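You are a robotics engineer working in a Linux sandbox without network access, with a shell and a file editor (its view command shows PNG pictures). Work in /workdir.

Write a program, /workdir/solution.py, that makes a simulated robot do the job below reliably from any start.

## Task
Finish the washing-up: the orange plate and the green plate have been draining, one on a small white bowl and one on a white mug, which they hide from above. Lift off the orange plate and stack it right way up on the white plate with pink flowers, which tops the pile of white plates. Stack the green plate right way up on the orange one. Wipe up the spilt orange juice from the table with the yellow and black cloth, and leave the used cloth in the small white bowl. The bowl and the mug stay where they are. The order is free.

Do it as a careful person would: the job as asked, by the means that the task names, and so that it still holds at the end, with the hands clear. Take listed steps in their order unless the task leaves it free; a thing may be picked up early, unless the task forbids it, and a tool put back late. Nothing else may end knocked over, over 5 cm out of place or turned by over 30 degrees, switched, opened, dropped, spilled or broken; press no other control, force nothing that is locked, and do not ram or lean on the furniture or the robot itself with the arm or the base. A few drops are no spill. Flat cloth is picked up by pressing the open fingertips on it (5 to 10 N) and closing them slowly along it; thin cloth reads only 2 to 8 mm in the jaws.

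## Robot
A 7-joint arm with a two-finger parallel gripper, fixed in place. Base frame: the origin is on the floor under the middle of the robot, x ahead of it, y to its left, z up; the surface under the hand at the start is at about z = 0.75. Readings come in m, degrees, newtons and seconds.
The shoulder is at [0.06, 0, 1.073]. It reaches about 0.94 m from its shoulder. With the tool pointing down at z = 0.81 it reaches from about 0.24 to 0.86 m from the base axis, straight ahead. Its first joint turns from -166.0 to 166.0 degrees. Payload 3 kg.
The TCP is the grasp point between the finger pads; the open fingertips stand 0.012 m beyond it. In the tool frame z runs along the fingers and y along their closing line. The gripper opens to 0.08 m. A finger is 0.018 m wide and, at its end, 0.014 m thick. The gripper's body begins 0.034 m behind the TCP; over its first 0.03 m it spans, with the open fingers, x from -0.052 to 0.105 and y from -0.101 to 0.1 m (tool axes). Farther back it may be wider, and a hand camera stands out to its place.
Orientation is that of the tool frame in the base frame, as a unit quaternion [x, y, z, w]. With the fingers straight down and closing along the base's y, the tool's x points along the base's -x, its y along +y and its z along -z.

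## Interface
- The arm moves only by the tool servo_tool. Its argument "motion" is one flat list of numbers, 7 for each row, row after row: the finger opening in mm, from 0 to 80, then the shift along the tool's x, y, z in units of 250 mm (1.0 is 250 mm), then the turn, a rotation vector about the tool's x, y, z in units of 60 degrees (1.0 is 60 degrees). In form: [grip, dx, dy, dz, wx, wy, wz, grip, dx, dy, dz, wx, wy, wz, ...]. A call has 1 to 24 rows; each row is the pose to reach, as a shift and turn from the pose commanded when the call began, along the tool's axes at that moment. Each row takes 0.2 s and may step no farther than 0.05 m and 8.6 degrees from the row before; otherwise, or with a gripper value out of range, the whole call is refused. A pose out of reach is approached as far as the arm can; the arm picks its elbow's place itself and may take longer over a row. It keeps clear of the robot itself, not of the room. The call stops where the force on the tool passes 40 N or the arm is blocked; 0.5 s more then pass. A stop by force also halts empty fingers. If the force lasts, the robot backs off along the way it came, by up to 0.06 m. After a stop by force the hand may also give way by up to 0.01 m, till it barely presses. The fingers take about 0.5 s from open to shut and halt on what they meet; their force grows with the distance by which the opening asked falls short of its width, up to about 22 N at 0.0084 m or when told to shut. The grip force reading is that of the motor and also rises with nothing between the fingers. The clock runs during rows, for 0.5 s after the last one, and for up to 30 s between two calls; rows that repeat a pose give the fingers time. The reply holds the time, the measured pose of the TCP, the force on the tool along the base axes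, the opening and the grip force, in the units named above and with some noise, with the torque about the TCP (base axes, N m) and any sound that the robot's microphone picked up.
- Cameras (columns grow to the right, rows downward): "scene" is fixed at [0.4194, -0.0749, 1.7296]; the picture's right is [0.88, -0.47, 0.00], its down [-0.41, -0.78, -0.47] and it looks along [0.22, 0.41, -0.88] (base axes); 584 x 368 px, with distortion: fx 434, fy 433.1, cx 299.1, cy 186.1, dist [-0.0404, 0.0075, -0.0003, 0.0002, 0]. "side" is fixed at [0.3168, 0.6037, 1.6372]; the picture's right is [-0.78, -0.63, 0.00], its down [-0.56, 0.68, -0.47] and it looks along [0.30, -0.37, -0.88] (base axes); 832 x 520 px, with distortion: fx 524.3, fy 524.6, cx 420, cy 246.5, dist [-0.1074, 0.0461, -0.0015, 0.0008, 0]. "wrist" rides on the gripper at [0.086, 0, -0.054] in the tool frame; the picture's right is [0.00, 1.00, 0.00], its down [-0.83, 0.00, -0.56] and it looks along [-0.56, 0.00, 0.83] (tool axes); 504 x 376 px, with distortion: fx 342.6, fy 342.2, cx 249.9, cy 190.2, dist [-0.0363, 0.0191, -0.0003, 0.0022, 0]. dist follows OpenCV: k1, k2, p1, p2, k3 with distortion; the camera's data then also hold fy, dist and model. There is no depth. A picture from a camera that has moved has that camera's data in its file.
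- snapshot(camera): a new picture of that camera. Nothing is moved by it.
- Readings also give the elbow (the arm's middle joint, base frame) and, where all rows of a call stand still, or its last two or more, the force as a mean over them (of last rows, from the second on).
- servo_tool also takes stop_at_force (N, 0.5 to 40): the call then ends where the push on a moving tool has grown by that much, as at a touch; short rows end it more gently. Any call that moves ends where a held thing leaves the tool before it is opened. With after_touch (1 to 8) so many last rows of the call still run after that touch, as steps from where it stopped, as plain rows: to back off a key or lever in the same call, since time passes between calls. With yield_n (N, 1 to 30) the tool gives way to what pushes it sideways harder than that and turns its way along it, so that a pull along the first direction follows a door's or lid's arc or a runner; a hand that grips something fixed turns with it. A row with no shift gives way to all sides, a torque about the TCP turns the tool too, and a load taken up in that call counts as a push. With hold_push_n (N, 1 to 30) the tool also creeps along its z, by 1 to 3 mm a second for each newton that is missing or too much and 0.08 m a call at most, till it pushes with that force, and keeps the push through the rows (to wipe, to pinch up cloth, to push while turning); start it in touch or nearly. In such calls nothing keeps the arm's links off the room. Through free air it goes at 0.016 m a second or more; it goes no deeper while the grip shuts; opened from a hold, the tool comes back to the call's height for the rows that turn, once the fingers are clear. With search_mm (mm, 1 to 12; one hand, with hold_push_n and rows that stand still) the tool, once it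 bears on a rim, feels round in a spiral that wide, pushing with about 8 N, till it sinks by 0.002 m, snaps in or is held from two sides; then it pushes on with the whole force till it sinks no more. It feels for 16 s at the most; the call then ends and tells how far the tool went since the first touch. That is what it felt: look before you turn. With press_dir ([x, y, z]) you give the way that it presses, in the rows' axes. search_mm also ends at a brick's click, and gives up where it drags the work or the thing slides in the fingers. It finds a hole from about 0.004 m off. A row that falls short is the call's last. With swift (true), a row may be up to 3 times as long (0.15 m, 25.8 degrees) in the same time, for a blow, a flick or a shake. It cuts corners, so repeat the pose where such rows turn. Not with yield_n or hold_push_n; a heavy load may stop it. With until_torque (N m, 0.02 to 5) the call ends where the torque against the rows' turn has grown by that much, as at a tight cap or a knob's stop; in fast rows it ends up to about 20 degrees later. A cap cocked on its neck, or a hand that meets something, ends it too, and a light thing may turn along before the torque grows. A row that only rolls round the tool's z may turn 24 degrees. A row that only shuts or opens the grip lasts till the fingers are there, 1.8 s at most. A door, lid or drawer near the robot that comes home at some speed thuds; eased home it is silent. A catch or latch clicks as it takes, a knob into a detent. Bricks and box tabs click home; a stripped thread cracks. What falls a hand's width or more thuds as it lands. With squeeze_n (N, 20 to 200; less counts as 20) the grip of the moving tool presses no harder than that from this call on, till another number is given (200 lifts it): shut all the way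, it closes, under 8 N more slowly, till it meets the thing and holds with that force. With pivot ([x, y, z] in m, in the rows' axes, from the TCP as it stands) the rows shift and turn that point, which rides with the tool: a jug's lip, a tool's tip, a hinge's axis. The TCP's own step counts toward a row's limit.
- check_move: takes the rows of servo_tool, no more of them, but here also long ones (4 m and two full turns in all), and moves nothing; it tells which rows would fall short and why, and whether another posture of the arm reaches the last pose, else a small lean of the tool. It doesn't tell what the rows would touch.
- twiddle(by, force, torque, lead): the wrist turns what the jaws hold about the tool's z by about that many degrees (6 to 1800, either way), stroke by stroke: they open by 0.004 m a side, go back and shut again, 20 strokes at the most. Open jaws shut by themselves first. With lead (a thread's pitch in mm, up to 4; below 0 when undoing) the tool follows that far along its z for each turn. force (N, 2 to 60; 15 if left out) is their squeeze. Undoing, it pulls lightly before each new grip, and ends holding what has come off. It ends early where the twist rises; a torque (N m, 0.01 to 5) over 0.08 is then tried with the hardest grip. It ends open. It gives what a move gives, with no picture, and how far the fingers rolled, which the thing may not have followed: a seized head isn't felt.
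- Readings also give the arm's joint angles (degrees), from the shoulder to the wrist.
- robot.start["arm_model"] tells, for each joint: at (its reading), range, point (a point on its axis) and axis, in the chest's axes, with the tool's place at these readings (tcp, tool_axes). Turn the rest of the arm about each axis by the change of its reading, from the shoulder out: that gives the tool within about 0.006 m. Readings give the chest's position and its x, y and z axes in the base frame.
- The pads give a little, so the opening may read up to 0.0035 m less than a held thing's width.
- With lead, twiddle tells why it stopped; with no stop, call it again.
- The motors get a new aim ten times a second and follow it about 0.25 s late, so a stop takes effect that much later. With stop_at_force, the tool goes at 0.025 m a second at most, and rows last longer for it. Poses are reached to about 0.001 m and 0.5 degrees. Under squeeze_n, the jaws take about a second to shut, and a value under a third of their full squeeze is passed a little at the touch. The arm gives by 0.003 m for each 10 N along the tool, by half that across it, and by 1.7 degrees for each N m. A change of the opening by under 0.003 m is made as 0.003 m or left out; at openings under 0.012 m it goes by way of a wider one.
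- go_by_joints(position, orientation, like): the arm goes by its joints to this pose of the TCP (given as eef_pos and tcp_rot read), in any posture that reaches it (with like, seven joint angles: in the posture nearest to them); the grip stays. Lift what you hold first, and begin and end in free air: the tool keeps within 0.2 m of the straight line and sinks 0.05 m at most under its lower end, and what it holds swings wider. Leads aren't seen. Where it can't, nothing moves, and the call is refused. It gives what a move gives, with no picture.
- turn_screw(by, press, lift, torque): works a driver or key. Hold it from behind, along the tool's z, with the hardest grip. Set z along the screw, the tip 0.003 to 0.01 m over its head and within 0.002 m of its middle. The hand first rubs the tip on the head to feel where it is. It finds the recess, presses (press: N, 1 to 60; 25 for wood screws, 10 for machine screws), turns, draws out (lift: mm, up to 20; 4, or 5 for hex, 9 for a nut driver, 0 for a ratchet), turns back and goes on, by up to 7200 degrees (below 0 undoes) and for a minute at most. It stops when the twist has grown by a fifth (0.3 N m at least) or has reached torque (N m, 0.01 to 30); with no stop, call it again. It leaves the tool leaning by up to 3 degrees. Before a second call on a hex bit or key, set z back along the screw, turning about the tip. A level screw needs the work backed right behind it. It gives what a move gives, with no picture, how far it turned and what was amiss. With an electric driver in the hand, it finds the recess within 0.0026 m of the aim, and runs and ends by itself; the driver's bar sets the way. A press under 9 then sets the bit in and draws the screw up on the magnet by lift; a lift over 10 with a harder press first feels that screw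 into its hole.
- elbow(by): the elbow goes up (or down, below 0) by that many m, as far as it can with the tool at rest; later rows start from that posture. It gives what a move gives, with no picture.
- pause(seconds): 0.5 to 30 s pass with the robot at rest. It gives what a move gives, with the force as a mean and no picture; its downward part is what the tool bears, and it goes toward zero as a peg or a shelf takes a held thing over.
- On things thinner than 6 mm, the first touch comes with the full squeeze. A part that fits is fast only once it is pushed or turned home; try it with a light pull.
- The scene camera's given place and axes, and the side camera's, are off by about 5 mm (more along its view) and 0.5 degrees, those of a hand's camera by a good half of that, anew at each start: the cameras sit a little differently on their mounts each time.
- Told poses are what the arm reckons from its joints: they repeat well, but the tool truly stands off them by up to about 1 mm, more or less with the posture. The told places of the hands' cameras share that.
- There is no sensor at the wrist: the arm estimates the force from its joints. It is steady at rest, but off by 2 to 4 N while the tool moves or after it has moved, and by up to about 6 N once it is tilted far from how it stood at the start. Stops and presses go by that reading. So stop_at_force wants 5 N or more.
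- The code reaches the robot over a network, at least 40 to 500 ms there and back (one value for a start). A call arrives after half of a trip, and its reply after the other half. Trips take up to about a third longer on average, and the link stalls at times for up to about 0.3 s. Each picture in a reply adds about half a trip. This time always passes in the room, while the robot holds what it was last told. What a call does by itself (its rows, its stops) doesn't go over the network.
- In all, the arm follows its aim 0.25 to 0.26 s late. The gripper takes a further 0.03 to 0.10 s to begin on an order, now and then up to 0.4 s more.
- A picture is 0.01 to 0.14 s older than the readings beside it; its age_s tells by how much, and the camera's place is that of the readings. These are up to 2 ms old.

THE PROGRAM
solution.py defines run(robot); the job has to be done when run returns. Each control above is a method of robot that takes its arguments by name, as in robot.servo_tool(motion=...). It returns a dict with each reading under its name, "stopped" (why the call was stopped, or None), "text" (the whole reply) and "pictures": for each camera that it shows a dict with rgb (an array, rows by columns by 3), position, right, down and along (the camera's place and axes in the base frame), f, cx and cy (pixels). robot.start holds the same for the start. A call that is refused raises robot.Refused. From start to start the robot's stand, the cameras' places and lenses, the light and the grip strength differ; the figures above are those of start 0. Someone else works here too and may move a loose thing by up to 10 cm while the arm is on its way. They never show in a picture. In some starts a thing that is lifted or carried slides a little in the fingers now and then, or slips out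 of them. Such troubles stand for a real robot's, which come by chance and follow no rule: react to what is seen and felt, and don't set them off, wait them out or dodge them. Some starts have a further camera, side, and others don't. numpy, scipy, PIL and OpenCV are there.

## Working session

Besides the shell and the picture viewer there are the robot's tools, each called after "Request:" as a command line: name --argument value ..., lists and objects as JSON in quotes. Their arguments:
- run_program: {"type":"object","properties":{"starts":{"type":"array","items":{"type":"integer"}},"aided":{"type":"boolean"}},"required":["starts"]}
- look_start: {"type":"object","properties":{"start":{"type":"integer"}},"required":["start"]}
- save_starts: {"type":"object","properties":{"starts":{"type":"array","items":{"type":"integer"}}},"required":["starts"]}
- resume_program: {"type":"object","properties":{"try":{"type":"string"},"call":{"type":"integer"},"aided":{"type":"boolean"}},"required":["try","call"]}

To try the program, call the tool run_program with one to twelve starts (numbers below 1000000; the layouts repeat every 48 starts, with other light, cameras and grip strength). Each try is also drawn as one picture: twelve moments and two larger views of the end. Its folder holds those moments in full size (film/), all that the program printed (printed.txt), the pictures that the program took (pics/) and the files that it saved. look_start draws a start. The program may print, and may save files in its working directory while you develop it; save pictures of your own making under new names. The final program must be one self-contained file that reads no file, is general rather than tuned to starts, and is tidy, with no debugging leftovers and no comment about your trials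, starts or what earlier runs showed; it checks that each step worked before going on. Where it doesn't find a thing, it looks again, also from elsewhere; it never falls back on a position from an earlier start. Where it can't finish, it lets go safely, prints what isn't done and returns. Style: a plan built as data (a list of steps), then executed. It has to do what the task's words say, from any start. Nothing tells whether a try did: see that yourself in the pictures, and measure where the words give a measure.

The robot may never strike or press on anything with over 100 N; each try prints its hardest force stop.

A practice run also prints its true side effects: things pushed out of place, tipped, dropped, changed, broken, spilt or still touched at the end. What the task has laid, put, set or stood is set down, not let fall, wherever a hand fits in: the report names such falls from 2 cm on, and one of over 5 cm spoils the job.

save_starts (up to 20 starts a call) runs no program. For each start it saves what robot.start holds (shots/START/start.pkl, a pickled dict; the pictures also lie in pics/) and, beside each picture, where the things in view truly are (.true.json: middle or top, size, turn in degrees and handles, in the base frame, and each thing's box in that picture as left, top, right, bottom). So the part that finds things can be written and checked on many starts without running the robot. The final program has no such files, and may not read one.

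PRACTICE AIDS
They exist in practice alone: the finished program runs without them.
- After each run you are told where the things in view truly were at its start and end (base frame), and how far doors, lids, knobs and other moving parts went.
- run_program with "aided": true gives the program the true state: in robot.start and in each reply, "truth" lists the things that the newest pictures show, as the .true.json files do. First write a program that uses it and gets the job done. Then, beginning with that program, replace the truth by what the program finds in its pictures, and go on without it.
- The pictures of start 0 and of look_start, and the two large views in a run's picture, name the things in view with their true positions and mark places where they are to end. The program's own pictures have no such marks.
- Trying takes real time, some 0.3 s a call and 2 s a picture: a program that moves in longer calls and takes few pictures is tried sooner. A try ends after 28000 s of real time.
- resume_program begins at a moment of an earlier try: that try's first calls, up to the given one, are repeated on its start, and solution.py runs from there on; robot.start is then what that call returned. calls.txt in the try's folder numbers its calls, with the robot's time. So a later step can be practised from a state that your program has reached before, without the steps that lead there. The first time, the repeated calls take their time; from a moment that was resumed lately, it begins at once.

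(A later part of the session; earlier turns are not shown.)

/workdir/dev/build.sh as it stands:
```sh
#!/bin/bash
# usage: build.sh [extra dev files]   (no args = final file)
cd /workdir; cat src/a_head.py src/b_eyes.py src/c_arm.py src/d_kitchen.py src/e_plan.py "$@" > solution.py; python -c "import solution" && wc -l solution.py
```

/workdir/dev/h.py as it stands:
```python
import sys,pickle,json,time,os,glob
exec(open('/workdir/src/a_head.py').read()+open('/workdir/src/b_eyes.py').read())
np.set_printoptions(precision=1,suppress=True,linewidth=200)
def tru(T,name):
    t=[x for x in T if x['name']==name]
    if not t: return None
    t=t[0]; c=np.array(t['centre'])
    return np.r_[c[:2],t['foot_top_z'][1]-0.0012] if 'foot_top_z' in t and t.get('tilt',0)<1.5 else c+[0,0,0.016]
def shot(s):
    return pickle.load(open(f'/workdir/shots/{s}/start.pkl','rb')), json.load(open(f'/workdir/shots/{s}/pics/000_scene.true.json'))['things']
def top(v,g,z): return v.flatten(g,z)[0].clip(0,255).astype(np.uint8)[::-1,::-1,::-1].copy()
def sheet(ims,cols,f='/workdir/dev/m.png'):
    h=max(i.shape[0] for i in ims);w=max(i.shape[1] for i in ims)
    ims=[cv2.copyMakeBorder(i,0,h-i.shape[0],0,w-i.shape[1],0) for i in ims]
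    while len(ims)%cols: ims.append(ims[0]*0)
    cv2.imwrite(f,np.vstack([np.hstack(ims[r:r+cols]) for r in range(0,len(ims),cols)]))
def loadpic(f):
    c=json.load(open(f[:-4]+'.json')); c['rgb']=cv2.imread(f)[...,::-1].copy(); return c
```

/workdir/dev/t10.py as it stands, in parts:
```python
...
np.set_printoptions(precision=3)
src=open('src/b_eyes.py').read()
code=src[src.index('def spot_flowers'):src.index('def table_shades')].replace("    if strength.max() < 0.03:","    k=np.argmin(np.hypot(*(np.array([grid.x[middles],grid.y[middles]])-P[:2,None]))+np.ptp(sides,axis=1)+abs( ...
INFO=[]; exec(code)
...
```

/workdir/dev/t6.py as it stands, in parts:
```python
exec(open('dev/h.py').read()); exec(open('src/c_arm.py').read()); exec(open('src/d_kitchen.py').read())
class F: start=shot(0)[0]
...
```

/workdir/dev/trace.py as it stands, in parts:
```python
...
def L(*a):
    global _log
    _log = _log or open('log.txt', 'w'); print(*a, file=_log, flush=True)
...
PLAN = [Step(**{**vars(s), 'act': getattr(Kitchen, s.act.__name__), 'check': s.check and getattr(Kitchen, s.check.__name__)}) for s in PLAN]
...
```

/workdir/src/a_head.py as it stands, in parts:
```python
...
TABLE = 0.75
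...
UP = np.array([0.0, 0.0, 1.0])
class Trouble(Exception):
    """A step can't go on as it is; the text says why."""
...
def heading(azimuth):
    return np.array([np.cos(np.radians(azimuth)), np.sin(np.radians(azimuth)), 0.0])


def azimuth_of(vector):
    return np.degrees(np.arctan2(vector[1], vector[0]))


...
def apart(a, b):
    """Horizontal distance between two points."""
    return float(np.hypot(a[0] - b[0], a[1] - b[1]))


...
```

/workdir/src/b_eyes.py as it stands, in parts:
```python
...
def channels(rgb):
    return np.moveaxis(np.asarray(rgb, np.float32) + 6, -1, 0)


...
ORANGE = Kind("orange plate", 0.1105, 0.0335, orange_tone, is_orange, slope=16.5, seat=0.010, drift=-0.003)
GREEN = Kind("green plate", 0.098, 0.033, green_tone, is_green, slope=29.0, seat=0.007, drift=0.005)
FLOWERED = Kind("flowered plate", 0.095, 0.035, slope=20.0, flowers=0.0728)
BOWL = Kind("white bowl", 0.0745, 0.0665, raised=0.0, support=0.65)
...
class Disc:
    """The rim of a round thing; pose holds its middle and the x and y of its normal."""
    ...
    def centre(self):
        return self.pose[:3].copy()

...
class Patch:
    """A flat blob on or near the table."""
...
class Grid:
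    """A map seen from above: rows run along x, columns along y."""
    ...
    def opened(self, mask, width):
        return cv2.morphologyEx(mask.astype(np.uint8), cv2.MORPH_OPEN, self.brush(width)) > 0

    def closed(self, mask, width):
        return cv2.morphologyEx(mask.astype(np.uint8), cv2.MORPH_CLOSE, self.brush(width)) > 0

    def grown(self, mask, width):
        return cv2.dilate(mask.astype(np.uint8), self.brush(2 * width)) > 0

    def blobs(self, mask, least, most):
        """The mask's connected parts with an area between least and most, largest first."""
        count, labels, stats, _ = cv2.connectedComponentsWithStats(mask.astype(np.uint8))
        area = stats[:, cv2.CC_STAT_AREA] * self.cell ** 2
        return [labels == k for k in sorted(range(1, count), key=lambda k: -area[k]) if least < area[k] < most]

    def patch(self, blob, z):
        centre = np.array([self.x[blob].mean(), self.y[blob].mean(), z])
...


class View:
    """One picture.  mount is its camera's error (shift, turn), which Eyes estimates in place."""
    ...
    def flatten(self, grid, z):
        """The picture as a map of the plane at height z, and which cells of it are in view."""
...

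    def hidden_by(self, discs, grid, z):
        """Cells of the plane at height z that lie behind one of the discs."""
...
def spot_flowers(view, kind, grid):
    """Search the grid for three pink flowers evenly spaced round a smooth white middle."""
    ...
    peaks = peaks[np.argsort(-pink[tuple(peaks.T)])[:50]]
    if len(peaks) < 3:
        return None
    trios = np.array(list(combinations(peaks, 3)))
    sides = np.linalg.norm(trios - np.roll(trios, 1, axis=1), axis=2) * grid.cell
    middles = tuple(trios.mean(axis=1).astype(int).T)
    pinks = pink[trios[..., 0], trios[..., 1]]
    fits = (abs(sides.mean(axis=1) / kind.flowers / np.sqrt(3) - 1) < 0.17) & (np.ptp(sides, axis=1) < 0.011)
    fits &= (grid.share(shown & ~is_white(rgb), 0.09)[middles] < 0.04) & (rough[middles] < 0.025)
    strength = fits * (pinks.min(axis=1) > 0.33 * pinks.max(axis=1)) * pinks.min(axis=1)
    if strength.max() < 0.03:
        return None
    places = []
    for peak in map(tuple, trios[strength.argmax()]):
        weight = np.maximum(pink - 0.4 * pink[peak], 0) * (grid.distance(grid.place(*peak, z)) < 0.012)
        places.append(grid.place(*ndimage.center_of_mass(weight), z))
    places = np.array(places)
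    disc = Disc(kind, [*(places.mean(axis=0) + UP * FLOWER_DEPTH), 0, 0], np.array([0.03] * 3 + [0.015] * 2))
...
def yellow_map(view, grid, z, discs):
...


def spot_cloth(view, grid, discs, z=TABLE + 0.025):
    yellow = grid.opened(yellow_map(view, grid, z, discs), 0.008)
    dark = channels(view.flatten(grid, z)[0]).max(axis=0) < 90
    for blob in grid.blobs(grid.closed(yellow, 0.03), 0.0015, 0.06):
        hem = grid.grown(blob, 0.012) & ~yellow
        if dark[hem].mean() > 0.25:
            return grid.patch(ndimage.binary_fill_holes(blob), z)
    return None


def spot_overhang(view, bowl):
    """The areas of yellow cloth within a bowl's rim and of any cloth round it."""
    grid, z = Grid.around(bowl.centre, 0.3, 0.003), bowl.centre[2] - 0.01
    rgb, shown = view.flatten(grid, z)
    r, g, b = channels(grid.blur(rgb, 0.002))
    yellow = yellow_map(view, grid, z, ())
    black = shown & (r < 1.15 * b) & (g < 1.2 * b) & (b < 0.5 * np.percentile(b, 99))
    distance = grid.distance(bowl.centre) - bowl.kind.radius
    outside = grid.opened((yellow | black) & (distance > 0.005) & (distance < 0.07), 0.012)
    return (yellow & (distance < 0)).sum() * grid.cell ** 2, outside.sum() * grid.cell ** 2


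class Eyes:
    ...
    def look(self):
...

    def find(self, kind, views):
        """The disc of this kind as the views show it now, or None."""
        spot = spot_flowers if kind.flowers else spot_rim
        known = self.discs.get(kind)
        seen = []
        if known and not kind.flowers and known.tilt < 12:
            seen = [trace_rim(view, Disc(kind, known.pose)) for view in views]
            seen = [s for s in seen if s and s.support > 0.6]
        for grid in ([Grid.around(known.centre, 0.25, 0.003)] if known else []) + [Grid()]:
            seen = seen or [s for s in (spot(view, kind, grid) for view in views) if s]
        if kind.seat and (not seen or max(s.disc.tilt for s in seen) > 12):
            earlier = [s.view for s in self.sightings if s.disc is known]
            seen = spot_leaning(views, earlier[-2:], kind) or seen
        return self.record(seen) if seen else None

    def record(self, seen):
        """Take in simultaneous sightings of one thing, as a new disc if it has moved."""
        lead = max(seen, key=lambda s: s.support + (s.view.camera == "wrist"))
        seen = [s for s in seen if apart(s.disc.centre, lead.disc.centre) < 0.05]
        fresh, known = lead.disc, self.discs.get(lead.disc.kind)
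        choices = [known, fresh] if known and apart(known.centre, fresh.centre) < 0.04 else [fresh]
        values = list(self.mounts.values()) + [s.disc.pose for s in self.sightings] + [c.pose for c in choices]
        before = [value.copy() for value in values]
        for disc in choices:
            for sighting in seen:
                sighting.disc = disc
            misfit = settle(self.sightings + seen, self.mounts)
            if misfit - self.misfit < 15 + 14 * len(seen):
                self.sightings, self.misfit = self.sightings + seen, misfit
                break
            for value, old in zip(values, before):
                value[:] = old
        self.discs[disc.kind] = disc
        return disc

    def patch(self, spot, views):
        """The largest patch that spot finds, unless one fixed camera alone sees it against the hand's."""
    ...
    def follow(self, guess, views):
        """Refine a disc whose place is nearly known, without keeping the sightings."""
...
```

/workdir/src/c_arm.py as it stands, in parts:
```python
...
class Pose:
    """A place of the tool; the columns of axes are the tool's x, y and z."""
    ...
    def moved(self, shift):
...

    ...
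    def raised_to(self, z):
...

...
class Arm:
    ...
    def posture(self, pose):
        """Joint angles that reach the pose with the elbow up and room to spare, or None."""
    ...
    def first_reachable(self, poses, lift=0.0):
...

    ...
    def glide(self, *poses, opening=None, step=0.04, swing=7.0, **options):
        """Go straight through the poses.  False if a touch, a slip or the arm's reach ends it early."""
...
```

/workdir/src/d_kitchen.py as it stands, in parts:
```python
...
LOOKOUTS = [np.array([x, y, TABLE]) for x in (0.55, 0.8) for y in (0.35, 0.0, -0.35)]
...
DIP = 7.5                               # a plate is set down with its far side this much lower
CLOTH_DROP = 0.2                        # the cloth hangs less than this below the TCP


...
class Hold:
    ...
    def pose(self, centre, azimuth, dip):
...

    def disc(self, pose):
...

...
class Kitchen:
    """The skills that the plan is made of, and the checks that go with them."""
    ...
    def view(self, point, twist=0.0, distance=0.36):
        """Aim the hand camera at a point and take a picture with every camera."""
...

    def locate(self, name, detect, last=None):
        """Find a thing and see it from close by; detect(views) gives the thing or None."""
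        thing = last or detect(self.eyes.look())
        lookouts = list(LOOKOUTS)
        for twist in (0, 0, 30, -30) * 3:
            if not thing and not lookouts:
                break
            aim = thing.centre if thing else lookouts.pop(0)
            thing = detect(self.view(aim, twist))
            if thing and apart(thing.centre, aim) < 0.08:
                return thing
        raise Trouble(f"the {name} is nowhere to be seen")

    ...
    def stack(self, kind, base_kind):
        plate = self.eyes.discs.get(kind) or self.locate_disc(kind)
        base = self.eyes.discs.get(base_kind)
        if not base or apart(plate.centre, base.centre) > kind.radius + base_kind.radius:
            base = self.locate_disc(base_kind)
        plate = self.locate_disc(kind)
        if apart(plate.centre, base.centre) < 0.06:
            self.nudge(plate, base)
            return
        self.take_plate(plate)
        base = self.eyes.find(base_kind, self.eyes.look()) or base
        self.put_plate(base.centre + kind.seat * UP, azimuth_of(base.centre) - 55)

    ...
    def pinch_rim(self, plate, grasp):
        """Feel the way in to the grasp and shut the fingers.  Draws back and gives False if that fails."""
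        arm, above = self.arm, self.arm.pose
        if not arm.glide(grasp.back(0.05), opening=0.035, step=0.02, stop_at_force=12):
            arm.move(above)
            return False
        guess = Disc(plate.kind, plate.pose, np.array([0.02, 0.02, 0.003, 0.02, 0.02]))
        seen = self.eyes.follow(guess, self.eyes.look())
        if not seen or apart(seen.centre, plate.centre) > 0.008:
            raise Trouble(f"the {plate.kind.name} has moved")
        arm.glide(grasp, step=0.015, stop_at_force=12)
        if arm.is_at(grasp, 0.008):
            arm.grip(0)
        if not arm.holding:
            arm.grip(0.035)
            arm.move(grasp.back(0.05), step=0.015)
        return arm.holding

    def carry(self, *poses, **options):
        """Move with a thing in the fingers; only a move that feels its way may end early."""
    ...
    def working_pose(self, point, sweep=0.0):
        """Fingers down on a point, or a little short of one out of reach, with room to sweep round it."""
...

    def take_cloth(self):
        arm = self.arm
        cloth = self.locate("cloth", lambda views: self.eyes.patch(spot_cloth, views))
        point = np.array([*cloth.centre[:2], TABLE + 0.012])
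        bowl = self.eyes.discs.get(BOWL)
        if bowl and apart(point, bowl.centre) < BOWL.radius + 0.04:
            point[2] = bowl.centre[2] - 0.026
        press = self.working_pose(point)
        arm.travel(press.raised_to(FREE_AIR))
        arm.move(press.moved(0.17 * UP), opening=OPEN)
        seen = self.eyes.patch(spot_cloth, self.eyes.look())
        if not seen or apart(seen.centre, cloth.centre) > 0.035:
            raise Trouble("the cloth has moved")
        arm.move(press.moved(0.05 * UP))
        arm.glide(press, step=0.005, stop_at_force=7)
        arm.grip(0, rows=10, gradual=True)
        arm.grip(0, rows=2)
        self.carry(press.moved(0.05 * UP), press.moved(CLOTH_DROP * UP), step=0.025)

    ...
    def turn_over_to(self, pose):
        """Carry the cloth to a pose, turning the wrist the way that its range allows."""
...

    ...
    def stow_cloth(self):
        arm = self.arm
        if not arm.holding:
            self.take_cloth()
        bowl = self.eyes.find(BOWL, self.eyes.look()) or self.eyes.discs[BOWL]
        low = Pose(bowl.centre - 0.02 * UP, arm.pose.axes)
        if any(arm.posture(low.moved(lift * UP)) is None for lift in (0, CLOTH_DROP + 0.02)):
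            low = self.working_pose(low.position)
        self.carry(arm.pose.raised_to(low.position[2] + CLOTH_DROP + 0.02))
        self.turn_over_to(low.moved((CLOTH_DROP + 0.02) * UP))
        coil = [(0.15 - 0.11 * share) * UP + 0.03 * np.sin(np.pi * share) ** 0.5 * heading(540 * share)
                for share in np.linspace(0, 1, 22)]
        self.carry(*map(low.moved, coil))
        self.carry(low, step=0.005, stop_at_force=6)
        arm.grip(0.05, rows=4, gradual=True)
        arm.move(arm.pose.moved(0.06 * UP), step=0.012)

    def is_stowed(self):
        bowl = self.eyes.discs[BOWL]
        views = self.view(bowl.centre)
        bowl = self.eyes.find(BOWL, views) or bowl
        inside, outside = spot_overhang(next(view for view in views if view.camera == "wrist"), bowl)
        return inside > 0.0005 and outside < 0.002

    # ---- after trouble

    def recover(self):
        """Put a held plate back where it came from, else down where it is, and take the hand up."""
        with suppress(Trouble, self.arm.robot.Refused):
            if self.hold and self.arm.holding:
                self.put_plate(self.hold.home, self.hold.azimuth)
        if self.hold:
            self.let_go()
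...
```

View /workdir/dev/m.png

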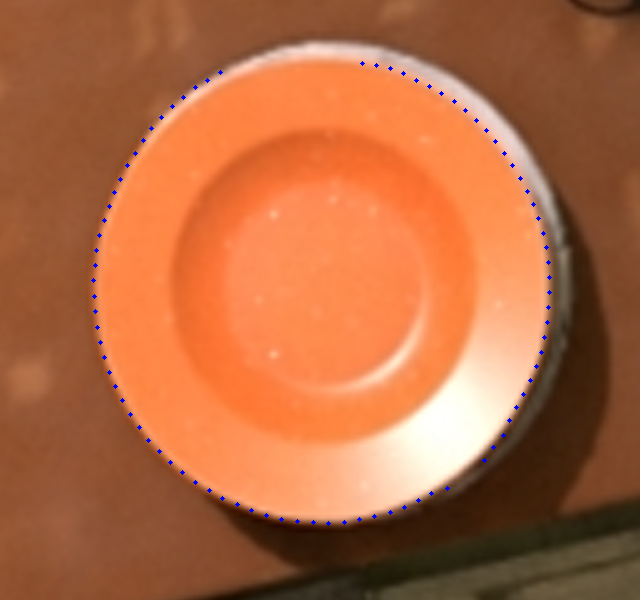

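```bash
cd /workdir; python - <<'E'
p='src/b_eyes.py'; s=open(p).read()
s=s.replace("(rough[middles] < 0.025)","(rough[middles] < 0.07)").replace("> 0.33 * pinks.max(axis=1))","> 0.3 * pinks.max(axis=1))").replace("if strength.max() < 0.03:","if strength.max() < 0.025:")
old=s[s.index('        choices = [known, fresh] if known'):s.index('        values = list(self.mounts.values())')]
new='''        shift = apart(known.centre, fresh.centre) if known else np.inf
        choices = [known, fresh] if shift < 0.04 else [fresh]
        if known and all(s.view.camera != "wrist" for s in seen):
            # From afar, heights and small shifts are unsure: a thing is taken to keep its height.
            fresh.guess[2], fresh.spread[2] = known.centre[2], 0.003
            choices = [known] if shift < 0.02 else choices
'''
s=s.replace(old,new)
open(p,'w').write(s)

p='src/d_kitchen.py'; s=open(p).read()
old=s[s.index('        lookouts = list(LOOKOUTS)\n'):s.index('        raise Trouble(f"the {name} is nowhere')]
new='''        lookouts, from_afar = list(LOOKOUTS), []
        for twist in (0, 30, -30) * 4:
            if not thing and not lookouts:
                break
            aim = thing.centre if thing else lookouts.pop(0)
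            thing = detect(self.view(aim, twist))
            if thing:
                agreed = sum(apart(thing.centre, other) < 0.015 for other in from_afar)
                if apart(thing.centre, aim) < 0.08 or agreed > 1:
                    return thing
                from_afar.append(thing.centre)
'''
s=s.replace(old,new)
s=s.replace('"""Find a thing and see it from close by; detect(views) gives the thing or None."""','"""Find a thing and see it from close by, or three times from afar; detect(views) gives it or None."""')
old=s[s.index('        bowl = self.eyes.discs.get(BOWL)\n        if bowl and apart(point'):s.index('        press = self.working_pose(point)\n')]
new='''        bowl = self.eyes.discs.get(BOWL)
        if bowl and apart(point, bowl.centre) < BOWL.radius + 0.045:       # pinch well clear of its rim
            outward = heading(azimuth_of(point - bowl.centre))
            if apart(point, bowl.centre) < BOWL.radius - 0.01:
                point = bowl.centre + 0.01 * outward - 0.026 * UP
            else:
                point[:2] = (bowl.centre + (BOWL.radius + 0.045) * outward)[:2]
'''
s=s.replace(old,new)
old=s[s.index('        low = Pose(bowl.centre - 0.02 * UP, arm.pose.axes)'):s.index('        coil = [')]
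new='''        low = Pose(bowl.centre - 0.02 * UP, arm.pose.axes)
        if any(arm.posture(low.moved(lift * UP)) is None for lift in (0, CLOTH_LENGTH)):
            low = self.working_pose(low.position)
        high = arm.first_reachable(low.moved(lift * UP) for lift in (CLOTH_LENGTH, CLOTH_DROP))
        arm.glide(arm.pose.raised_to(high.position[2]))
        self.turn_over_to(high)
'''
s=s.replace(old,new)
s=s.replace('''        self.carry(*map(low.moved, coil))
''','''        self.carry(*map(low.moved, coil), step=0.02)
''')
s=s.replace('''CLOTH_DROP = 0.2                        # the cloth hangs less than this below the TCP
''','''CLOTH_DROP = 0.2                        # the cloth hangs less than this below the TCP, held by its middle
CLOTH_LENGTH = 0.32                     # and less than this, held by an edge
''')
old=s[s.index('        bowl = self.eyes.find(BOWL, views) or bowl\n'):s.index('    # ---- after trouble')]
new='''        bowl = self.eyes.find(BOWL, views) or self.eyes.follow(Disc(BOWL, bowl.pose), views)
        if not bowl:
            return False
        inside, outside = spot_overhang(next(view for view in views if view.camera == "wrist"), bowl)
        return inside > 0.0005 and outside < 0.0003

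'''
s=s.replace(old,new)
open(p,'w').write(s)
E
sed -i 's/strength.max() < 0.03:")/strength.max() < 0.025:")/; s/replace("    if strength.max() < 0.03:"/replace("    if strength.max() < 0.025:"/' dev/t10.py; python dev/t10.py | head -8; python dev/t7.py | grep png | grep -v '_start[79]/pics/0[012].*scene'; cat dev/t1.py | head -40
```

```text
52 
min [0.034 0.06  0.095 0.    0.001 0.003] 
med [0.15  0.178 0.185 0.002 0.004 0.005] 
90% [0.166 0.189 0.2   0.003 0.013 0.03 ] 
max [0.171 0.199 0.212 0.005 0.025 0.048]
055_scene 0.875 [ 0.88   0.213  0.837 -0.008  0.134]
061_scene 0.8854166666666666 [ 0.88   0.213  0.837 -0.014  0.129]
import sys,pickle,json,time,os
exec(open('src/a_head.py').read()+open('src/b_eyes.py').read())
np.set_printoptions(precision=0,suppress=True,linewidth=200)
def tru(T,name):
    t=[x for x in T if x['name']==name][0]; c=np.array(t['centre'])
    return c+[0,0,t['size'][2]/2-0.0012] if 'size' in t else c
for s in range(36):
    d=pickle.load(open(f'shots/{s}/start.pkl','rb')); T=json.load(open(f'shots/{s}/pics/000_scene.true.json'))['things']
    y0=tru(T,'plastic plate')[1]
    line=''
    for cam in ('scene','side'):
        v=View(cam,d['pictures'][cam],np.zeros(6)); g=Grid(); discs=[]
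        line+=' |'
        for k,n in ((ORANGE,'plastic plate'),(GREEN,'ribbed plate'),(FLOWERED,'flowered plate'),(BOWL,None)):
            r=(spot_flowers if k.flowers else spot_rim)(v,k,g)
            if r and n: discs.append(r.disc)
            if n: line+=' %-8s'%('--' if not r else '%d/%.1f'%(1000*apart(r.disc.centre,tru(T,n)),r.support))
            elif r: line+=' BOWL%.2f'%r.support
        p=spot_spill(v,g,discs); line+=' S %-10s'%('--' if not p else '%d/%d'%(1000*apart(p.centre,[0.547,y0+0.295]),p.area*1e4))
        p=spot_cloth(v,g,discs); line+=' C %-10s'%('--' if not p else '%d/%d'%(1000*apart(p.centre,[0.7,y0+0.29]),p.area*1e4))
    print(s,line)
```

```bash
cd /workdir; cat > dev/t11.py <<'E'
import sys; sys.path.insert(0,'dev')
from h import *
np.set_printoptions(precision=3)
Y0=lambda s:.21 if s%4==0 and s<=16 else .11 if s in(1,5,9,13,17,20,23) else .16
fs=glob.glob('shots/*/pics/000_*.png')+sorted(glob.glob('runs/016_start4/pics/*.png'))[:100]+sorted(glob.glob('runs/015_start*/pics/*.png'))[::5]+sorted(glob.glob('runs/012_start11/pics/*.png'))
n=ok=0
for f in fs:
    s=int(f.split('/')[1].split('start')[-1]); P=np.array([.886,Y0(s)+.051,.82]); cam=f.split('_')[-1][:-4]
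    r=spot_flowers(View(cam,loadpic(f),np.zeros(6)),FLOWERED,Grid()); n+=1
    if r and apart(r.disc.centre,P)>0.018: print('FALSE',f,r.disc.centre-P)
    elif r: ok+=1
    elif 'shots' in f and cam!='wrist': print('miss',f)
print(n,ok)
E
python dev/t11.py
```

```text
miss shots/12/pics/000_side.png
FALSE runs/012_start11/pics/063_scene.png [0.003 0.046 0.033]
FALSE runs/012_start11/pics/067_scene.png [0.003 0.045 0.032]
FALSE runs/012_start11/pics/073_side.png [ 0.005 -0.054  0.053]
FALSE runs/012_start11/pics/076_wrist.png [0.141 0.207 0.003]
FALSE runs/012_start11/pics/102_scene.png [0.005 0.046 0.029]
FALSE runs/012_start11/pics/125_scene.png [0.004 0.046 0.032]
498 186
```

```bash
cd /workdir; python - <<'E'
p='src/b_eyes.py'; s=open(p).read()
s=s.replace('''        return self.record(seen) if seen else None
''','''        in_place = [s for s in seen if known and apart(s.disc.centre, known.centre) < 0.02]
        return self.record(in_place if kind.flowers and in_place else seen) if seen else None
''')
open(p,'w').write(s)
p='src/d_kitchen.py'; s=open(p).read()
s=s.replace('''        base = self.eyes.find(base_kind, self.eyes.look()) or base
''','''        if apart(plate.centre, base.centre) > 0.25:     # the lifted plate doesn't hide the base
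            base = self.eyes.find(base_kind, self.eyes.look()) or base
''')
open(p,'w').write(s)
E
python dev/mkfault.py 9 0:noside:0 2:cloth:105 4:cloth:110 8:cloth:110 9:cloth:10 10:cloth:111 12:noside:0 13:cloth:11 6:green:104 17:noside:0 && dev/build.sh dev/trace.py dev/fault.py; awk 'length>115' src/*.py
```

```text
1253 solution.py
```

Request:
run_program --starts '[0,2,4,8,9,10,12,13,6,17]'

```text
start 0: the program ran to its end; ended at 165 s after 116 calls; force stops 0; side effects: none; picture: runs/017_start0/film.png
truly, at the start (base frame, m): plastic plate middle [0.58, 0.21, 0.819], turned -90.0 degrees; flowered plate middle [0.886, 0.261, 0.802], turned -90.0 degrees; ribbed plate middle [0.39, 0.35, 0.847], turned -90.0 degrees; microfibre cloth middle [0.715, 0.513, 0.768], its own corners [[0.607, 0.546, 0.755], [0.715, 0.51, 0.753], [0.763, 0.473, 0.753], [0.717, 0.51, 0.791]], 31% lying open; cereal bowl middle [0.58, 0.21, 0.784], turned -90.0 degrees; tumbler middle [0.622, -0.118, 0.796], turned -90.0 degrees; tumbler middle [0.61, -0.025, 0.796], turned -90.0 degrees; spoon middle [0.548, -0.34, 0.759], turned 93.0 degrees; spoon middle [0.592, -0.34, 0.759], turned 88.0 degrees; fork middle [0.636, -0.34, 0.761], turned 92.0 degrees
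truly, at the end (base frame, m): plastic plate middle [0.885, 0.264, 0.814], turned -48.0 degrees; flowered plate middle [0.886, 0.261, 0.802], turned -90.0 degrees; ribbed plate middle [0.888, 0.263, 0.82], turned -66.0 degrees; microfibre cloth middle [0.581, 0.206, 0.792], its own corners [[0.541, 0.185, 0.774], [0.592, 0.224, 0.792], [0.571, 0.127, 0.816], [0.57, 0.207, 0.761]], 17% lying open; cereal bowl middle [0.58, 0.21, 0.784], turned -90.0 degrees; hanging loop middle [0.582, 0.117, 0.808]; enamel mug middle [0.39, 0.335, 0.79], turned -90.0 degrees; tumbler middle [0.61, -0.025, 0.796], turned -90.0 degrees; tumbler middle [0.622, -0.118, 0.796], turned -90.0 degrees
truly, parts that move: room door turns from 0 (shut) to 85 (open) degrees: 0 at the start, 0 to 0 on the way, 0 at the end
The washing-up is finished.

start 2: the program ran to its end; ended at 218 s after 119 calls; force stops 0; side effects: none; picture: runs/017_start2/film.png
truly, at the start (base frame, m): plastic plate middle [0.58, 0.16, 0.819], turned -90.0 degrees; flowered plate middle [0.886, 0.211, 0.802], turned -90.0 degrees; ribbed plate middle [0.39, 0.3, 0.847], turned -90.0 degrees; microfibre cloth middle [0.715, 0.463, 0.768], its own corners [[0.607, 0.496, 0.755], [0.715, 0.46, 0.753], [0.763, 0.423, 0.753], [0.717, 0.46, 0.791]], 31% lying open; enamel mug middle [0.39, 0.285, 0.79], turned -90.0 degrees; tumbler middle [0.61, -0.075, 0.796], turned -90.0 degrees
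truly, at the end (base frame, m): plastic plate middle [0.885, 0.215, 0.815], turned -45.0 degrees; flowered plate middle [0.886, 0.212, 0.802], turned -90.0 degrees; ribbed plate middle [0.888, 0.216, 0.821], turned -66.0 degrees; microfibre cloth middle [0.584, 0.167, 0.793], its own corners [[0.57, 0.129, 0.761], [0.587, 0.178, 0.813], [0.609, 0.13, 0.77], [0.604, 0.167, 0.76]], 16% lying open; cereal bowl middle [0.58, 0.16, 0.784], turned -90.0 degrees; hanging loop middle [0.593, 0.128, 0.768]; enamel mug middle [0.39, 0.285, 0.79], turned -90.0 degrees; tumbler middle [0.61, -0.075, 0.796], turned -90.0 degrees; tumbler middle [0.622, -0.168, 0.796], turned -90.0 degrees
truly, parts that move: room door turns from 0 (shut) to 85 (open) degrees: 0 at the start, 0 to 0 on the way, 0 at the end
The washing-up is finished.

start 4: the program ran to its end; ended at 249 s after 169 calls; force stops 0; side effects: none; picture: runs/017_start4/film.png
truly, at the start (base frame, m): plastic plate middle [0.58, 0.21, 0.819], turned -90.0 degrees; flowered plate middle [0.886, 0.261, 0.802], turned -90.0 degrees; ribbed plate middle [0.39, 0.35, 0.847], turned -90.0 degrees; microfibre cloth middle [0.715, 0.513, 0.768], its own corners [[0.607, 0.546, 0.755], [0.715, 0.51, 0.753], [0.763, 0.473, 0.753], [0.717, 0.51, 0.791]], 31% lying open; cereal bowl middle [0.58, 0.21, 0.784], turned -90.0 degrees; enamel mug middle [0.39, 0.335, 0.79], turned -90.0 degrees; tumbler middle [0.61, -0.025, 0.796], turned -90.0 degrees
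truly, at the end (base frame, m): plastic plate middle [0.885, 0.263, 0.814], turned -47.0 degrees; flowered plate middle [0.887, 0.261, 0.802], turned -90.0 degrees; ribbed plate middle [0.887, 0.263, 0.82], turned -66.0 degrees; microfibre cloth middle [0.572, 0.202, 0.796], its own corners [[0.549, 0.157, 0.8], [0.571, 0.198, 0.779], [0.557, 0.125, 0.813], [0.577, 0.184, 0.76]], 25% lying open; cereal bowl middle [0.58, 0.21, 0.784], turned -90.0 degrees; fork middle [0.636, -0.34, 0.761], turned 92.0 degrees; dish rack middle [0.845, -0.245, 0.815], turned -90.0 degrees; spoon middle [0.592, -0.34, 0.759], turned 88.0 degrees; spoon middle [0.548, -0.34, 0.759], turned 93.0 degrees; drip tray middle [0.845, -0.245, 0.756], turned -90.0 degrees; tumbler middle [0.622, -0.118, 0.796], turned -90.0 degrees; tumbler middle [0.61, -0.025, 0.796], turned -90.0 degrees; washing-up liquid middle [0.96, -0.69, 1.021], turned -80.0 degrees
truly, parts that move: room door turns from 0 (shut) to 85 (open) degrees: 0 at the start, 0 to 0 on the way, 0 at the end
Not yet (leave the cloth in the white bowl): the cloth isn't in the fingers.
Not yet (leave the cloth in the white bowl): the cloth is nowhere to be seen.
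Not yet (leave the cloth in the white bowl): the cloth is nowhere to be seen.
Not yet (leave the cloth in the white bowl): the cloth is nowhere to be seen.
Not done: leave the cloth in the white bowl (the cloth is nowhere to be seen).

start 8: the program ran to its end; ended at 226 s after 169 calls; force stops 0; side effects: none; picture: runs/017_start8/film.png
truly, at the start (base frame, m): plastic plate middle [0.58, 0.21, 0.819], turned -90.0 degrees; flowered plate middle [0.886, 0.261, 0.802], turned -90.0 degrees; ribbed plate middle [0.39, 0.35, 0.847], turned -90.0 degrees; microfibre cloth middle [0.715, 0.513, 0.768], its own corners [[0.607, 0.546, 0.755], [0.715, 0.51, 0.753], [0.763, 0.473, 0.753], [0.717, 0.51, 0.791]], 31% lying open; tumbler middle [0.61, -0.025, 0.796], turned -90.0 degrees; enamel mug middle [0.39, 0.335, 0.79], turned -90.0 degrees; tumbler middle [0.622, -0.118, 0.796], turned -90.0 degrees; lettered plate middle [0.885, 0.261, 0.794], turned -90.0 degrees; large soup plate middle [0.88, 0.27, 0.787], turned -90.0 degrees
truly, at the end (base frame, m): plastic plate middle [0.885, 0.264, 0.814], turned -48.0 degrees; flowered plate middle [0.886, 0.261, 0.802], turned -90.0 degrees; ribbed plate middle [0.887, 0.264, 0.82], turned -66.0 degrees; microfibre cloth middle [0.574, 0.205, 0.793], its own corners [[0.556, 0.16, 0.785], [0.565, 0.19, 0.773], [0.581, 0.141, 0.825], [0.602, 0.25, 0.773]], 24% lying open; cereal bowl middle [0.58, 0.21, 0.784], turned -91.0 degrees; fork middle [0.636, -0.34, 0.761], turned 92.0 degrees; dish rack middle [0.845, -0.245, 0.815], turned -90.0 degrees; spoon middle [0.592, -0.34, 0.759], turned 88.0 degrees; spoon middle [0.548, -0.34, 0.759], turned 93.0 degrees; drip tray middle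 [0.845, -0.245, 0.756], turned -90.0 degrees; tumbler middle [0.622, -0.118, 0.796], turned -90.0 degrees; tumbler middle [0.61, -0.025, 0.796], turned -90.0 degrees
truly, parts that move: room door turns from 0 (shut) to 85 (open) degrees: 0 at the start, 0 to 0 on the way, 0 at the end
Not yet (leave the cloth in the white bowl): the cloth isn't in the fingers.
Not yet (leave the cloth in the white bowl): the cloth is nowhere to be seen.
Not yet (leave the cloth in the white bowl): the cloth is nowhere to be seen.
Not yet (leave the cloth in the white bowl): the cloth is nowhere to be seen.
Not done: leave the cloth in the white bowl (the cloth is nowhere to be seen).

start 9: the program ran to its end; ended at 299 s after 211 calls; force stops 0; side effects: none; picture: runs/017_start9/film.png
truly, at the start (base frame, m): plastic plate middle [0.58, 0.11, 0.819], turned -90.0 degrees; flowered plate middle [0.886, 0.161, 0.802], turned -90.0 degrees; ribbed plate middle [0.39, 0.25, 0.847], turned -90.0 degrees; microfibre cloth middle [0.715, 0.413, 0.768], its own corners [[0.606, 0.446, 0.755], [0.715, 0.41, 0.753], [0.763, 0.373, 0.753], [0.717, 0.41, 0.791]], 31% lying open; cereal bowl middle [0.58, 0.11, 0.784], turned -90.0 degrees; enamel mug middle [0.39, 0.235, 0.79], turned -90.0 degrees
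truly, at the end (base frame, m): plastic plate middle [0.885, 0.164, 0.814], turned -42.0 degrees; ribbed plate middle [0.887, 0.164, 0.82], turned -64.0 degrees; microfibre cloth middle [0.58, 0.112, 0.793], its own corners [[0.561, 0.089, 0.761], [0.594, 0.112, 0.791], [0.597, 0.07, 0.778], [0.557, 0.148, 0.772]], 20% lying open; cereal bowl middle [0.58, 0.11, 0.784], turned -90.0 degrees; dish rack middle [0.845, -0.345, 0.815], turned -90.0 degrees; fork middle [0.636, -0.44, 0.761], turned 92.0 degrees; spoon middle [0.592, -0.44, 0.759], turned 88.0 degrees; tumbler middle [0.622, -0.218, 0.796], turned -90.0 degrees; drip tray middle [0.845, -0.345, 0.756], turned -90.0 degrees; spoon middle [0.548, -0.44, 0.759], turned 93.0 degrees; tumbler middle [0.61, -0.125, 0.796], turned -90.0 degrees; sponge middle [0.72, -0.78, 0.926]
truly, parts that move: room door turns from 0 (shut) to 85 (open) degrees: 0 at the start, 0 to 0 on the way, 0 at the end
Not yet (leave the cloth in the white bowl): the cloth isn't in the fingers.
Not yet (leave the cloth in the white bowl): the cloth is nowhere to be seen.
Not yet (leave the cloth in the white bowl): the cloth is nowhere to be seen.
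Not yet (leave the cloth in the white bowl): the cloth is nowhere to be seen.
Not done: leave the cloth in the white bowl (the cloth is nowhere to be seen).

start 10: the program ran to its end; ended at 195 s after 116 calls; force stops 0; side effects: none; picture: runs/017_start10/film.png
truly, at the start (base frame, m): plastic plate middle [0.58, 0.16, 0.819], turned -90.0 degrees; flowered plate middle [0.886, 0.211, 0.802], turned -90.0 degrees; ribbed plate middle [0.39, 0.3, 0.847], turned -90.0 degrees; microfibre cloth middle [0.715, 0.463, 0.768], its own corners [[0.607, 0.496, 0.755], [0.715, 0.46, 0.753], [0.763, 0.423, 0.753], [0.717, 0.46, 0.791]], 31% lying open; cereal bowl middle [0.58, 0.16, 0.784], turned -90.0 degrees; enamel mug middle [0.39, 0.285, 0.79], turned -90.0 degrees
truly, at the end (base frame, m): plastic plate middle [0.884, 0.215, 0.814], turned -44.0 degrees; flowered plate middle [0.885, 0.212, 0.802], turned -90.0 degrees; ribbed plate middle [0.887, 0.215, 0.82], turned -67.0 degrees; microfibre cloth middle [0.582, 0.165, 0.795], its own corners [[0.574, 0.128, 0.768], [0.573, 0.181, 0.809], [0.609, 0.107, 0.794], [0.557, 0.198, 0.772]], 17% lying open; cereal bowl middle [0.58, 0.16, 0.784], turned -90.0 degrees; hanging loop middle [0.592, 0.118, 0.775]; enamel mug middle [0.39, 0.285, 0.79], turned -90.0 degrees; tumbler middle [0.61, -0.075, 0.796], turned -90.0 degrees; tumbler middle [0.622, -0.168, 0.796], turned -90.0 degrees
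truly, parts that move: room door turns from 0 (shut) to 85 (open) degrees: 0 at the start, 0 to 0 on the way, 0 at the end
The washing-up is finished.

start 12: the program ran to its end; ended at 160 s after 113 calls; force stops 0; side effects: none; picture: runs/017_start12/film.png
truly, at the start (base frame, m): plastic plate middle [0.58, 0.21, 0.819], turned -90.0 degrees; flowered plate middle [0.886, 0.261, 0.802], turned -90.0 degrees; ribbed plate middle [0.39, 0.35, 0.847], turned -90.0 degrees; microfibre cloth middle [0.715, 0.513, 0.768], its own corners [[0.607, 0.546, 0.755], [0.715, 0.51, 0.753], [0.763, 0.473, 0.753], [0.717, 0.51, 0.791]], 31% lying open; cereal bowl middle [0.58, 0.21, 0.784], turned -90.0 degrees; tumbler middle [0.622, -0.118, 0.796], turned -90.0 degrees; tumbler middle [0.61, -0.025, 0.796], turned -90.0 degrees; spoon middle [0.548, -0.34, 0.759], turned 93.0 degrees; spoon middle [0.592, -0.34, 0.759], turned 88.0 degrees; fork middle [0.636, -0.34, 0.761], turned 92.0 degrees; dish rack middle [0.845, -0.245, 0.815], turned -90.0 degrees
truly, at the end (base frame, m): plastic plate middle [0.885, 0.264, 0.814], turned -46.0 degrees; flowered plate middle [0.886, 0.262, 0.802], turned -89.0 degrees; ribbed plate middle [0.887, 0.265, 0.82], turned -66.0 degrees; microfibre cloth middle [0.582, 0.209, 0.792], its own corners [[0.537, 0.192, 0.777], [0.591, 0.212, 0.802], [0.584, 0.13, 0.826], [0.599, 0.25, 0.772]], 18% lying open; cereal bowl middle [0.58, 0.21, 0.784], turned -90.0 degrees; hanging loop middle [0.598, 0.125, 0.812]; enamel mug middle [0.39, 0.335, 0.79], turned -90.0 degrees; tumbler middle [0.61, -0.025, 0.796], turned -90.0 degrees; tumbler middle [0.622, -0.118, 0.796], turned -90.0 degrees
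truly, parts that move: room door turns from 0 (shut) to 85 (open) degrees: 0 at the start, 0 to 0 on the way, 0 at the end
The washing-up is finished.

start 13: the program ran to its end; ended at 229 s after 138 calls; force stops 0; side effects: none; picture: runs/017_start13/film.png
truly, at the start (base frame, m): plastic plate middle [0.58, 0.11, 0.819], turned -90.0 degrees; flowered plate middle [0.886, 0.162, 0.802], turned -90.0 degrees; ribbed plate middle [0.39, 0.25, 0.847], turned -90.0 degrees; microfibre cloth middle [0.715, 0.414, 0.768], its own corners [[0.606, 0.446, 0.755], [0.715, 0.41, 0.753], [0.763, 0.373, 0.753], [0.717, 0.41, 0.791]], 31% lying open; cereal bowl middle [0.58, 0.11, 0.784], turned -90.0 degrees; enamel mug middle [0.39, 0.235, 0.79], turned -90.0 degrees; tumbler middle [0.61, -0.125, 0.796], turned -90.0 degrees; tumbler middle [0.622, -0.218, 0.796], turned -90.0 degrees
truly, at the end (base frame, m): plastic plate middle [0.885, 0.165, 0.814], turned -43.0 degrees; flowered plate middle [0.886, 0.162, 0.802], turned -90.0 degrees; ribbed plate middle [0.888, 0.165, 0.82], turned -64.0 degrees; microfibre cloth middle [0.577, 0.114, 0.795], its own corners [[0.552, 0.063, 0.783], [0.581, 0.127, 0.814], [0.629, 0.095, 0.778], [0.553, 0.151, 0.776]], 16% lying open; cereal bowl middle [0.58, 0.11, 0.784], turned -90.0 degrees; hanging loop middle [0.616, 0.086, 0.776]; enamel mug middle [0.39, 0.235, 0.79], turned -90.0 degrees; tumbler middle [0.61, -0.125, 0.796], turned -90.0 degrees; tumbler middle [0.622, -0.218, 0.796], turned -90.0 degrees
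truly, parts that move: room door turns from 0 (shut) to 85 (open) degrees: 0 at the start, 0 to 0 on the way, 0 at the end
The washing-up is finished.

start 6: the program ran to its end; ended at 217 s after 139 calls; force stops 0; side effects: none; picture: runs/017_start6/film.png
truly, at the start (base frame, m): plastic plate middle [0.58, 0.16, 0.819], turned -90.0 degrees; flowered plate middle [0.886, 0.211, 0.802], turned -90.0 degrees; ribbed plate middle [0.39, 0.3, 0.847], turned -90.0 degrees; microfibre cloth middle [0.715, 0.463, 0.768], its own corners [[0.607, 0.496, 0.755], [0.715, 0.46, 0.753], [0.763, 0.423, 0.753], [0.717, 0.46, 0.791]], 31% lying open; cereal bowl middle [0.58, 0.16, 0.784], turned -90.0 degrees; enamel mug middle [0.39, 0.285, 0.79], turned -90.0 degrees
truly, at the end (base frame, m): plastic plate middle [0.885, 0.214, 0.814], turned -43.0 degrees; flowered plate middle [0.886, 0.212, 0.802], turned -90.0 degrees; ribbed plate middle [0.885, 0.213, 0.82], turned -25.0 degrees; microfibre cloth middle [0.547, 0.131, 0.793], its own corners [[0.566, 0.126, 0.76], [0.569, 0.147, 0.789], [0.604, 0.099, 0.792], [0.514, 0.147, 0.77]], 16% lying open; cereal bowl middle [0.552, 0.129, 0.784], turned -88.0 degrees; hanging loop middle [0.581, 0.087, 0.782]; enamel mug middle [0.39, 0.285, 0.79], turned -90.0 degrees; tumbler middle [0.61, -0.075, 0.796], turned -90.0 degrees; tumbler middle [0.622, -0.168, 0.796], turned -90.0 degrees
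truly, parts that move: room door turns from 0 (shut) to 85 (open) degrees: 0 at the start, 0 to 0 on the way, 0 at the end
Not yet (stack the green plate on the orange plate): the green plate isn't in the fingers.
The washing-up is finished.

start 17: the program ran to its end; ended at 199 s after 116 calls; force stops 0; side effects: none; picture: runs/017_start17/film.png
truly, at the start (base frame, m): plastic plate middle [0.58, 0.11, 0.819], turned -90.0 degrees; flowered plate middle [0.886, 0.162, 0.802], turned -90.0 degrees; ribbed plate middle [0.39, 0.25, 0.847], turned -90.0 degrees; microfibre cloth middle [0.715, 0.414, 0.768], its own corners [[0.606, 0.446, 0.755], [0.715, 0.41, 0.753], [0.763, 0.373, 0.753], [0.717, 0.41, 0.791]], 31% lying open; cereal bowl middle [0.58, 0.11, 0.784], turned -90.0 degrees; enamel mug middle [0.39, 0.235, 0.79], turned -90.0 degrees
truly, at the end (base frame, m): plastic plate middle [0.884, 0.165, 0.814], turned -42.0 degrees; flowered plate middle [0.886, 0.162, 0.802], turned -90.0 degrees; ribbed plate middle [0.888, 0.165, 0.82], turned -64.0 degrees; microfibre cloth middle [0.577, 0.117, 0.793], its own corners [[0.562, 0.071, 0.771], [0.58, 0.125, 0.81], [0.591, 0.08, 0.76], [0.612, 0.125, 0.764]], 15% lying open; cereal bowl middle [0.58, 0.11, 0.784], turned -90.0 degrees; hanging loop middle [0.611, 0.076, 0.778]; enamel mug middle [0.39, 0.235, 0.79], turned -90.0 degrees; tumbler middle [0.61, -0.125, 0.796], turned -90.0 degrees; tumbler middle [0.622, -0.218, 0.796], turned -90.0 degrees
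truly, parts that move: room door turns from 0 (shut) to 85 (open) degrees: 0 at the start, 0 to 0 on the way, 0 at the end
The washing-up is finished.
```

```bash
cd /workdir; python - <<'E'
p='src/b_eyes.py'; s=open(p).read()
old=s[s.index('def spot_cloth('):s.index('def spot_overhang(')]
new='''def spot_cloth(view, grid, discs):
    """The largest yellow blob that has a black hem or lies in the bowl."""
    bowls, plates = [d for d in discs if d.kind is BOWL], [d for d in discs if d.kind is not BOWL]
    z = TABLE + 0.025
    yellow = grid.opened(yellow_map(view, grid, z, plates), 0.008)
    dark = channels(view.flatten(grid, z)[0]).max(axis=0) < 90
    in_bowl = view.hidden_by(bowls, grid, z)
    for blob in grid.blobs(grid.closed(yellow, 0.03), 0.0015, 0.06):
        hem = grid.grown(blob, 0.012) & ~yellow
        if in_bowl[blob].mean() > 0.7:
            return Patch(bowls[0].centre, BOWL.radius, blob.sum() * grid.cell ** 2)
        if dark[hem].mean() > 0.25:
            return grid.patch(ndimage.binary_fill_holes(blob), z)
    return None


'''
s=s.replace(old,new)
open(p,'w').write(s)
p='src/d_kitchen.py'; s=open(p).read()
s=s.replace('''        if not arm.holding:
            self.take_cloth()
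        bowl = self.eyes.find(BOWL''','''        if not arm.holding:
            if self.is_stowed():
                return
            self.take_cloth()
        bowl = self.eyes.find(BOWL''')
open(p,'w').write(s)
E
cat > dev/t12.py <<'E'
import sys; sys.path.insert(0,'dev')
from h import *
Y0=lambda s:.21 if s%4==0 and s<=16 else .11 if s in(1,5,9,13,17,20,23) else .16
for run in sorted(glob.glob('runs/015_*')[:6]+glob.glob('runs/016_start[28]')+glob.glob('runs/017_start[489]')):
    s=int(run.split('start')[1]); y=Y0(s); fs=sorted(glob.glob(run+'/pics/*.png'))
    discs=[Disc(BOWL,[.58,y,.818,0,0]),Disc(ORANGE,[.886,y+.053,.83,0,0]),Disc(GREEN,[.886,y+.053,.836,0,0])]
    out=[]
    for name,ff in (('before',[f for f in fs if 'scene' in f or 'side' in f][-14:-12] if '015' in run else []),('end',fs[-3:])):
      for f in ff:
        cam=f.split('_')[-1][:-4]; p=spot_cloth(View(cam,loadpic(f),np.zeros(6)),Grid(),discs)
        out.append(f"{name[0]}:{cam} "+('-' if not p else '(%.2f %.2f a%d)'%(*p.centre[:2],p.area*1e4)))
    print(run[5:],*out)
E
python dev/t12.py
```

```text
015_start31 b:scene (0.73 0.44 a63) b:side (0.69 0.45 a98) e:scene - e:wrist (0.58 0.16 a127) e:side (0.58 0.16 a92)
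015_start32 b:scene (0.69 0.45 a112) b:side (0.69 0.45 a90) e:scene (0.58 0.16 a73) e:wrist (0.58 0.16 a100) e:side (0.58 0.16 a71)
015_start35 b:scene (0.70 0.45 a101) b:side (0.68 0.45 a102) e:scene (0.58 0.16 a72) e:wrist (0.58 0.16 a99) e:side (0.58 0.16 a78)
015_start36 b:scene (0.71 0.45 a89) b:side (0.70 0.45 a130) e:scene (0.58 0.16 a62) e:wrist (0.58 0.16 a81) e:side (0.58 0.16 a97)
015_start37 b:scene (0.69 0.45 a103) b:side (0.69 0.45 a99) e:scene (0.58 0.16 a75) e:wrist (0.58 0.16 a124) e:side (0.58 0.16 a82)
015_start40 b:scene (0.69 0.45 a95) b:side (0.70 0.44 a132) e:scene (0.58 0.16 a74) e:wrist (0.58 0.16 a94) e:side (0.58 0.16 a90)
016_start2 e:wrist (0.30 0.48 a450) e:scene (0.58 0.16 a97) e:wrist (0.58 0.16 a141)
016_start8 e:wrist (0.76 0.18 a193) e:scene (0.58 0.21 a160) e:wrist (0.58 0.21 a174)
017_start4 e:wrist - e:scene (0.58 0.21 a117) e:wrist -
017_start8 e:wrist - e:scene (0.58 0.21 a120) e:wrist -
017_start9 e:scene (0.58 0.11 a95) e:wrist - e:side (0.58 0.11 a135)
```

```bash
cd /workdir; cat > dev/fault2.py <<'E'

_run2 = run
def run(robot):
    import dataclasses
    if int(abs(robot.start['joint angles'][0]) * 10) % 2: robot.start['pictures'].pop('side', None)
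    wipe, stowed, once = Kitchen.wipe, Kitchen.is_stowed, {'w': 1, 's': 1}
    def bad_wipe(self):
        if once.pop('w', 0): self.wet = Patch(self.wet.centre + [0.02, 0.085, 0], 0.02, 0.001); L('FAULT')
        return wipe(self)
    def bad_stowed(self):
        r = stowed(self)
        if once.get('s', 0) in (1, 2): once['s'] += 1; L('FAULT'); return False
        return r
    Kitchen.is_stowed = bad_stowed
    PLAN[4] = dataclasses.replace(PLAN[4], act=bad_wipe); PLAN[5] = dataclasses.replace(PLAN[5], check=bad_stowed)
    _run2(robot)
E
dev/build.sh dev/trace.py dev/fault2.py
```

```text
1258 solution.py
```

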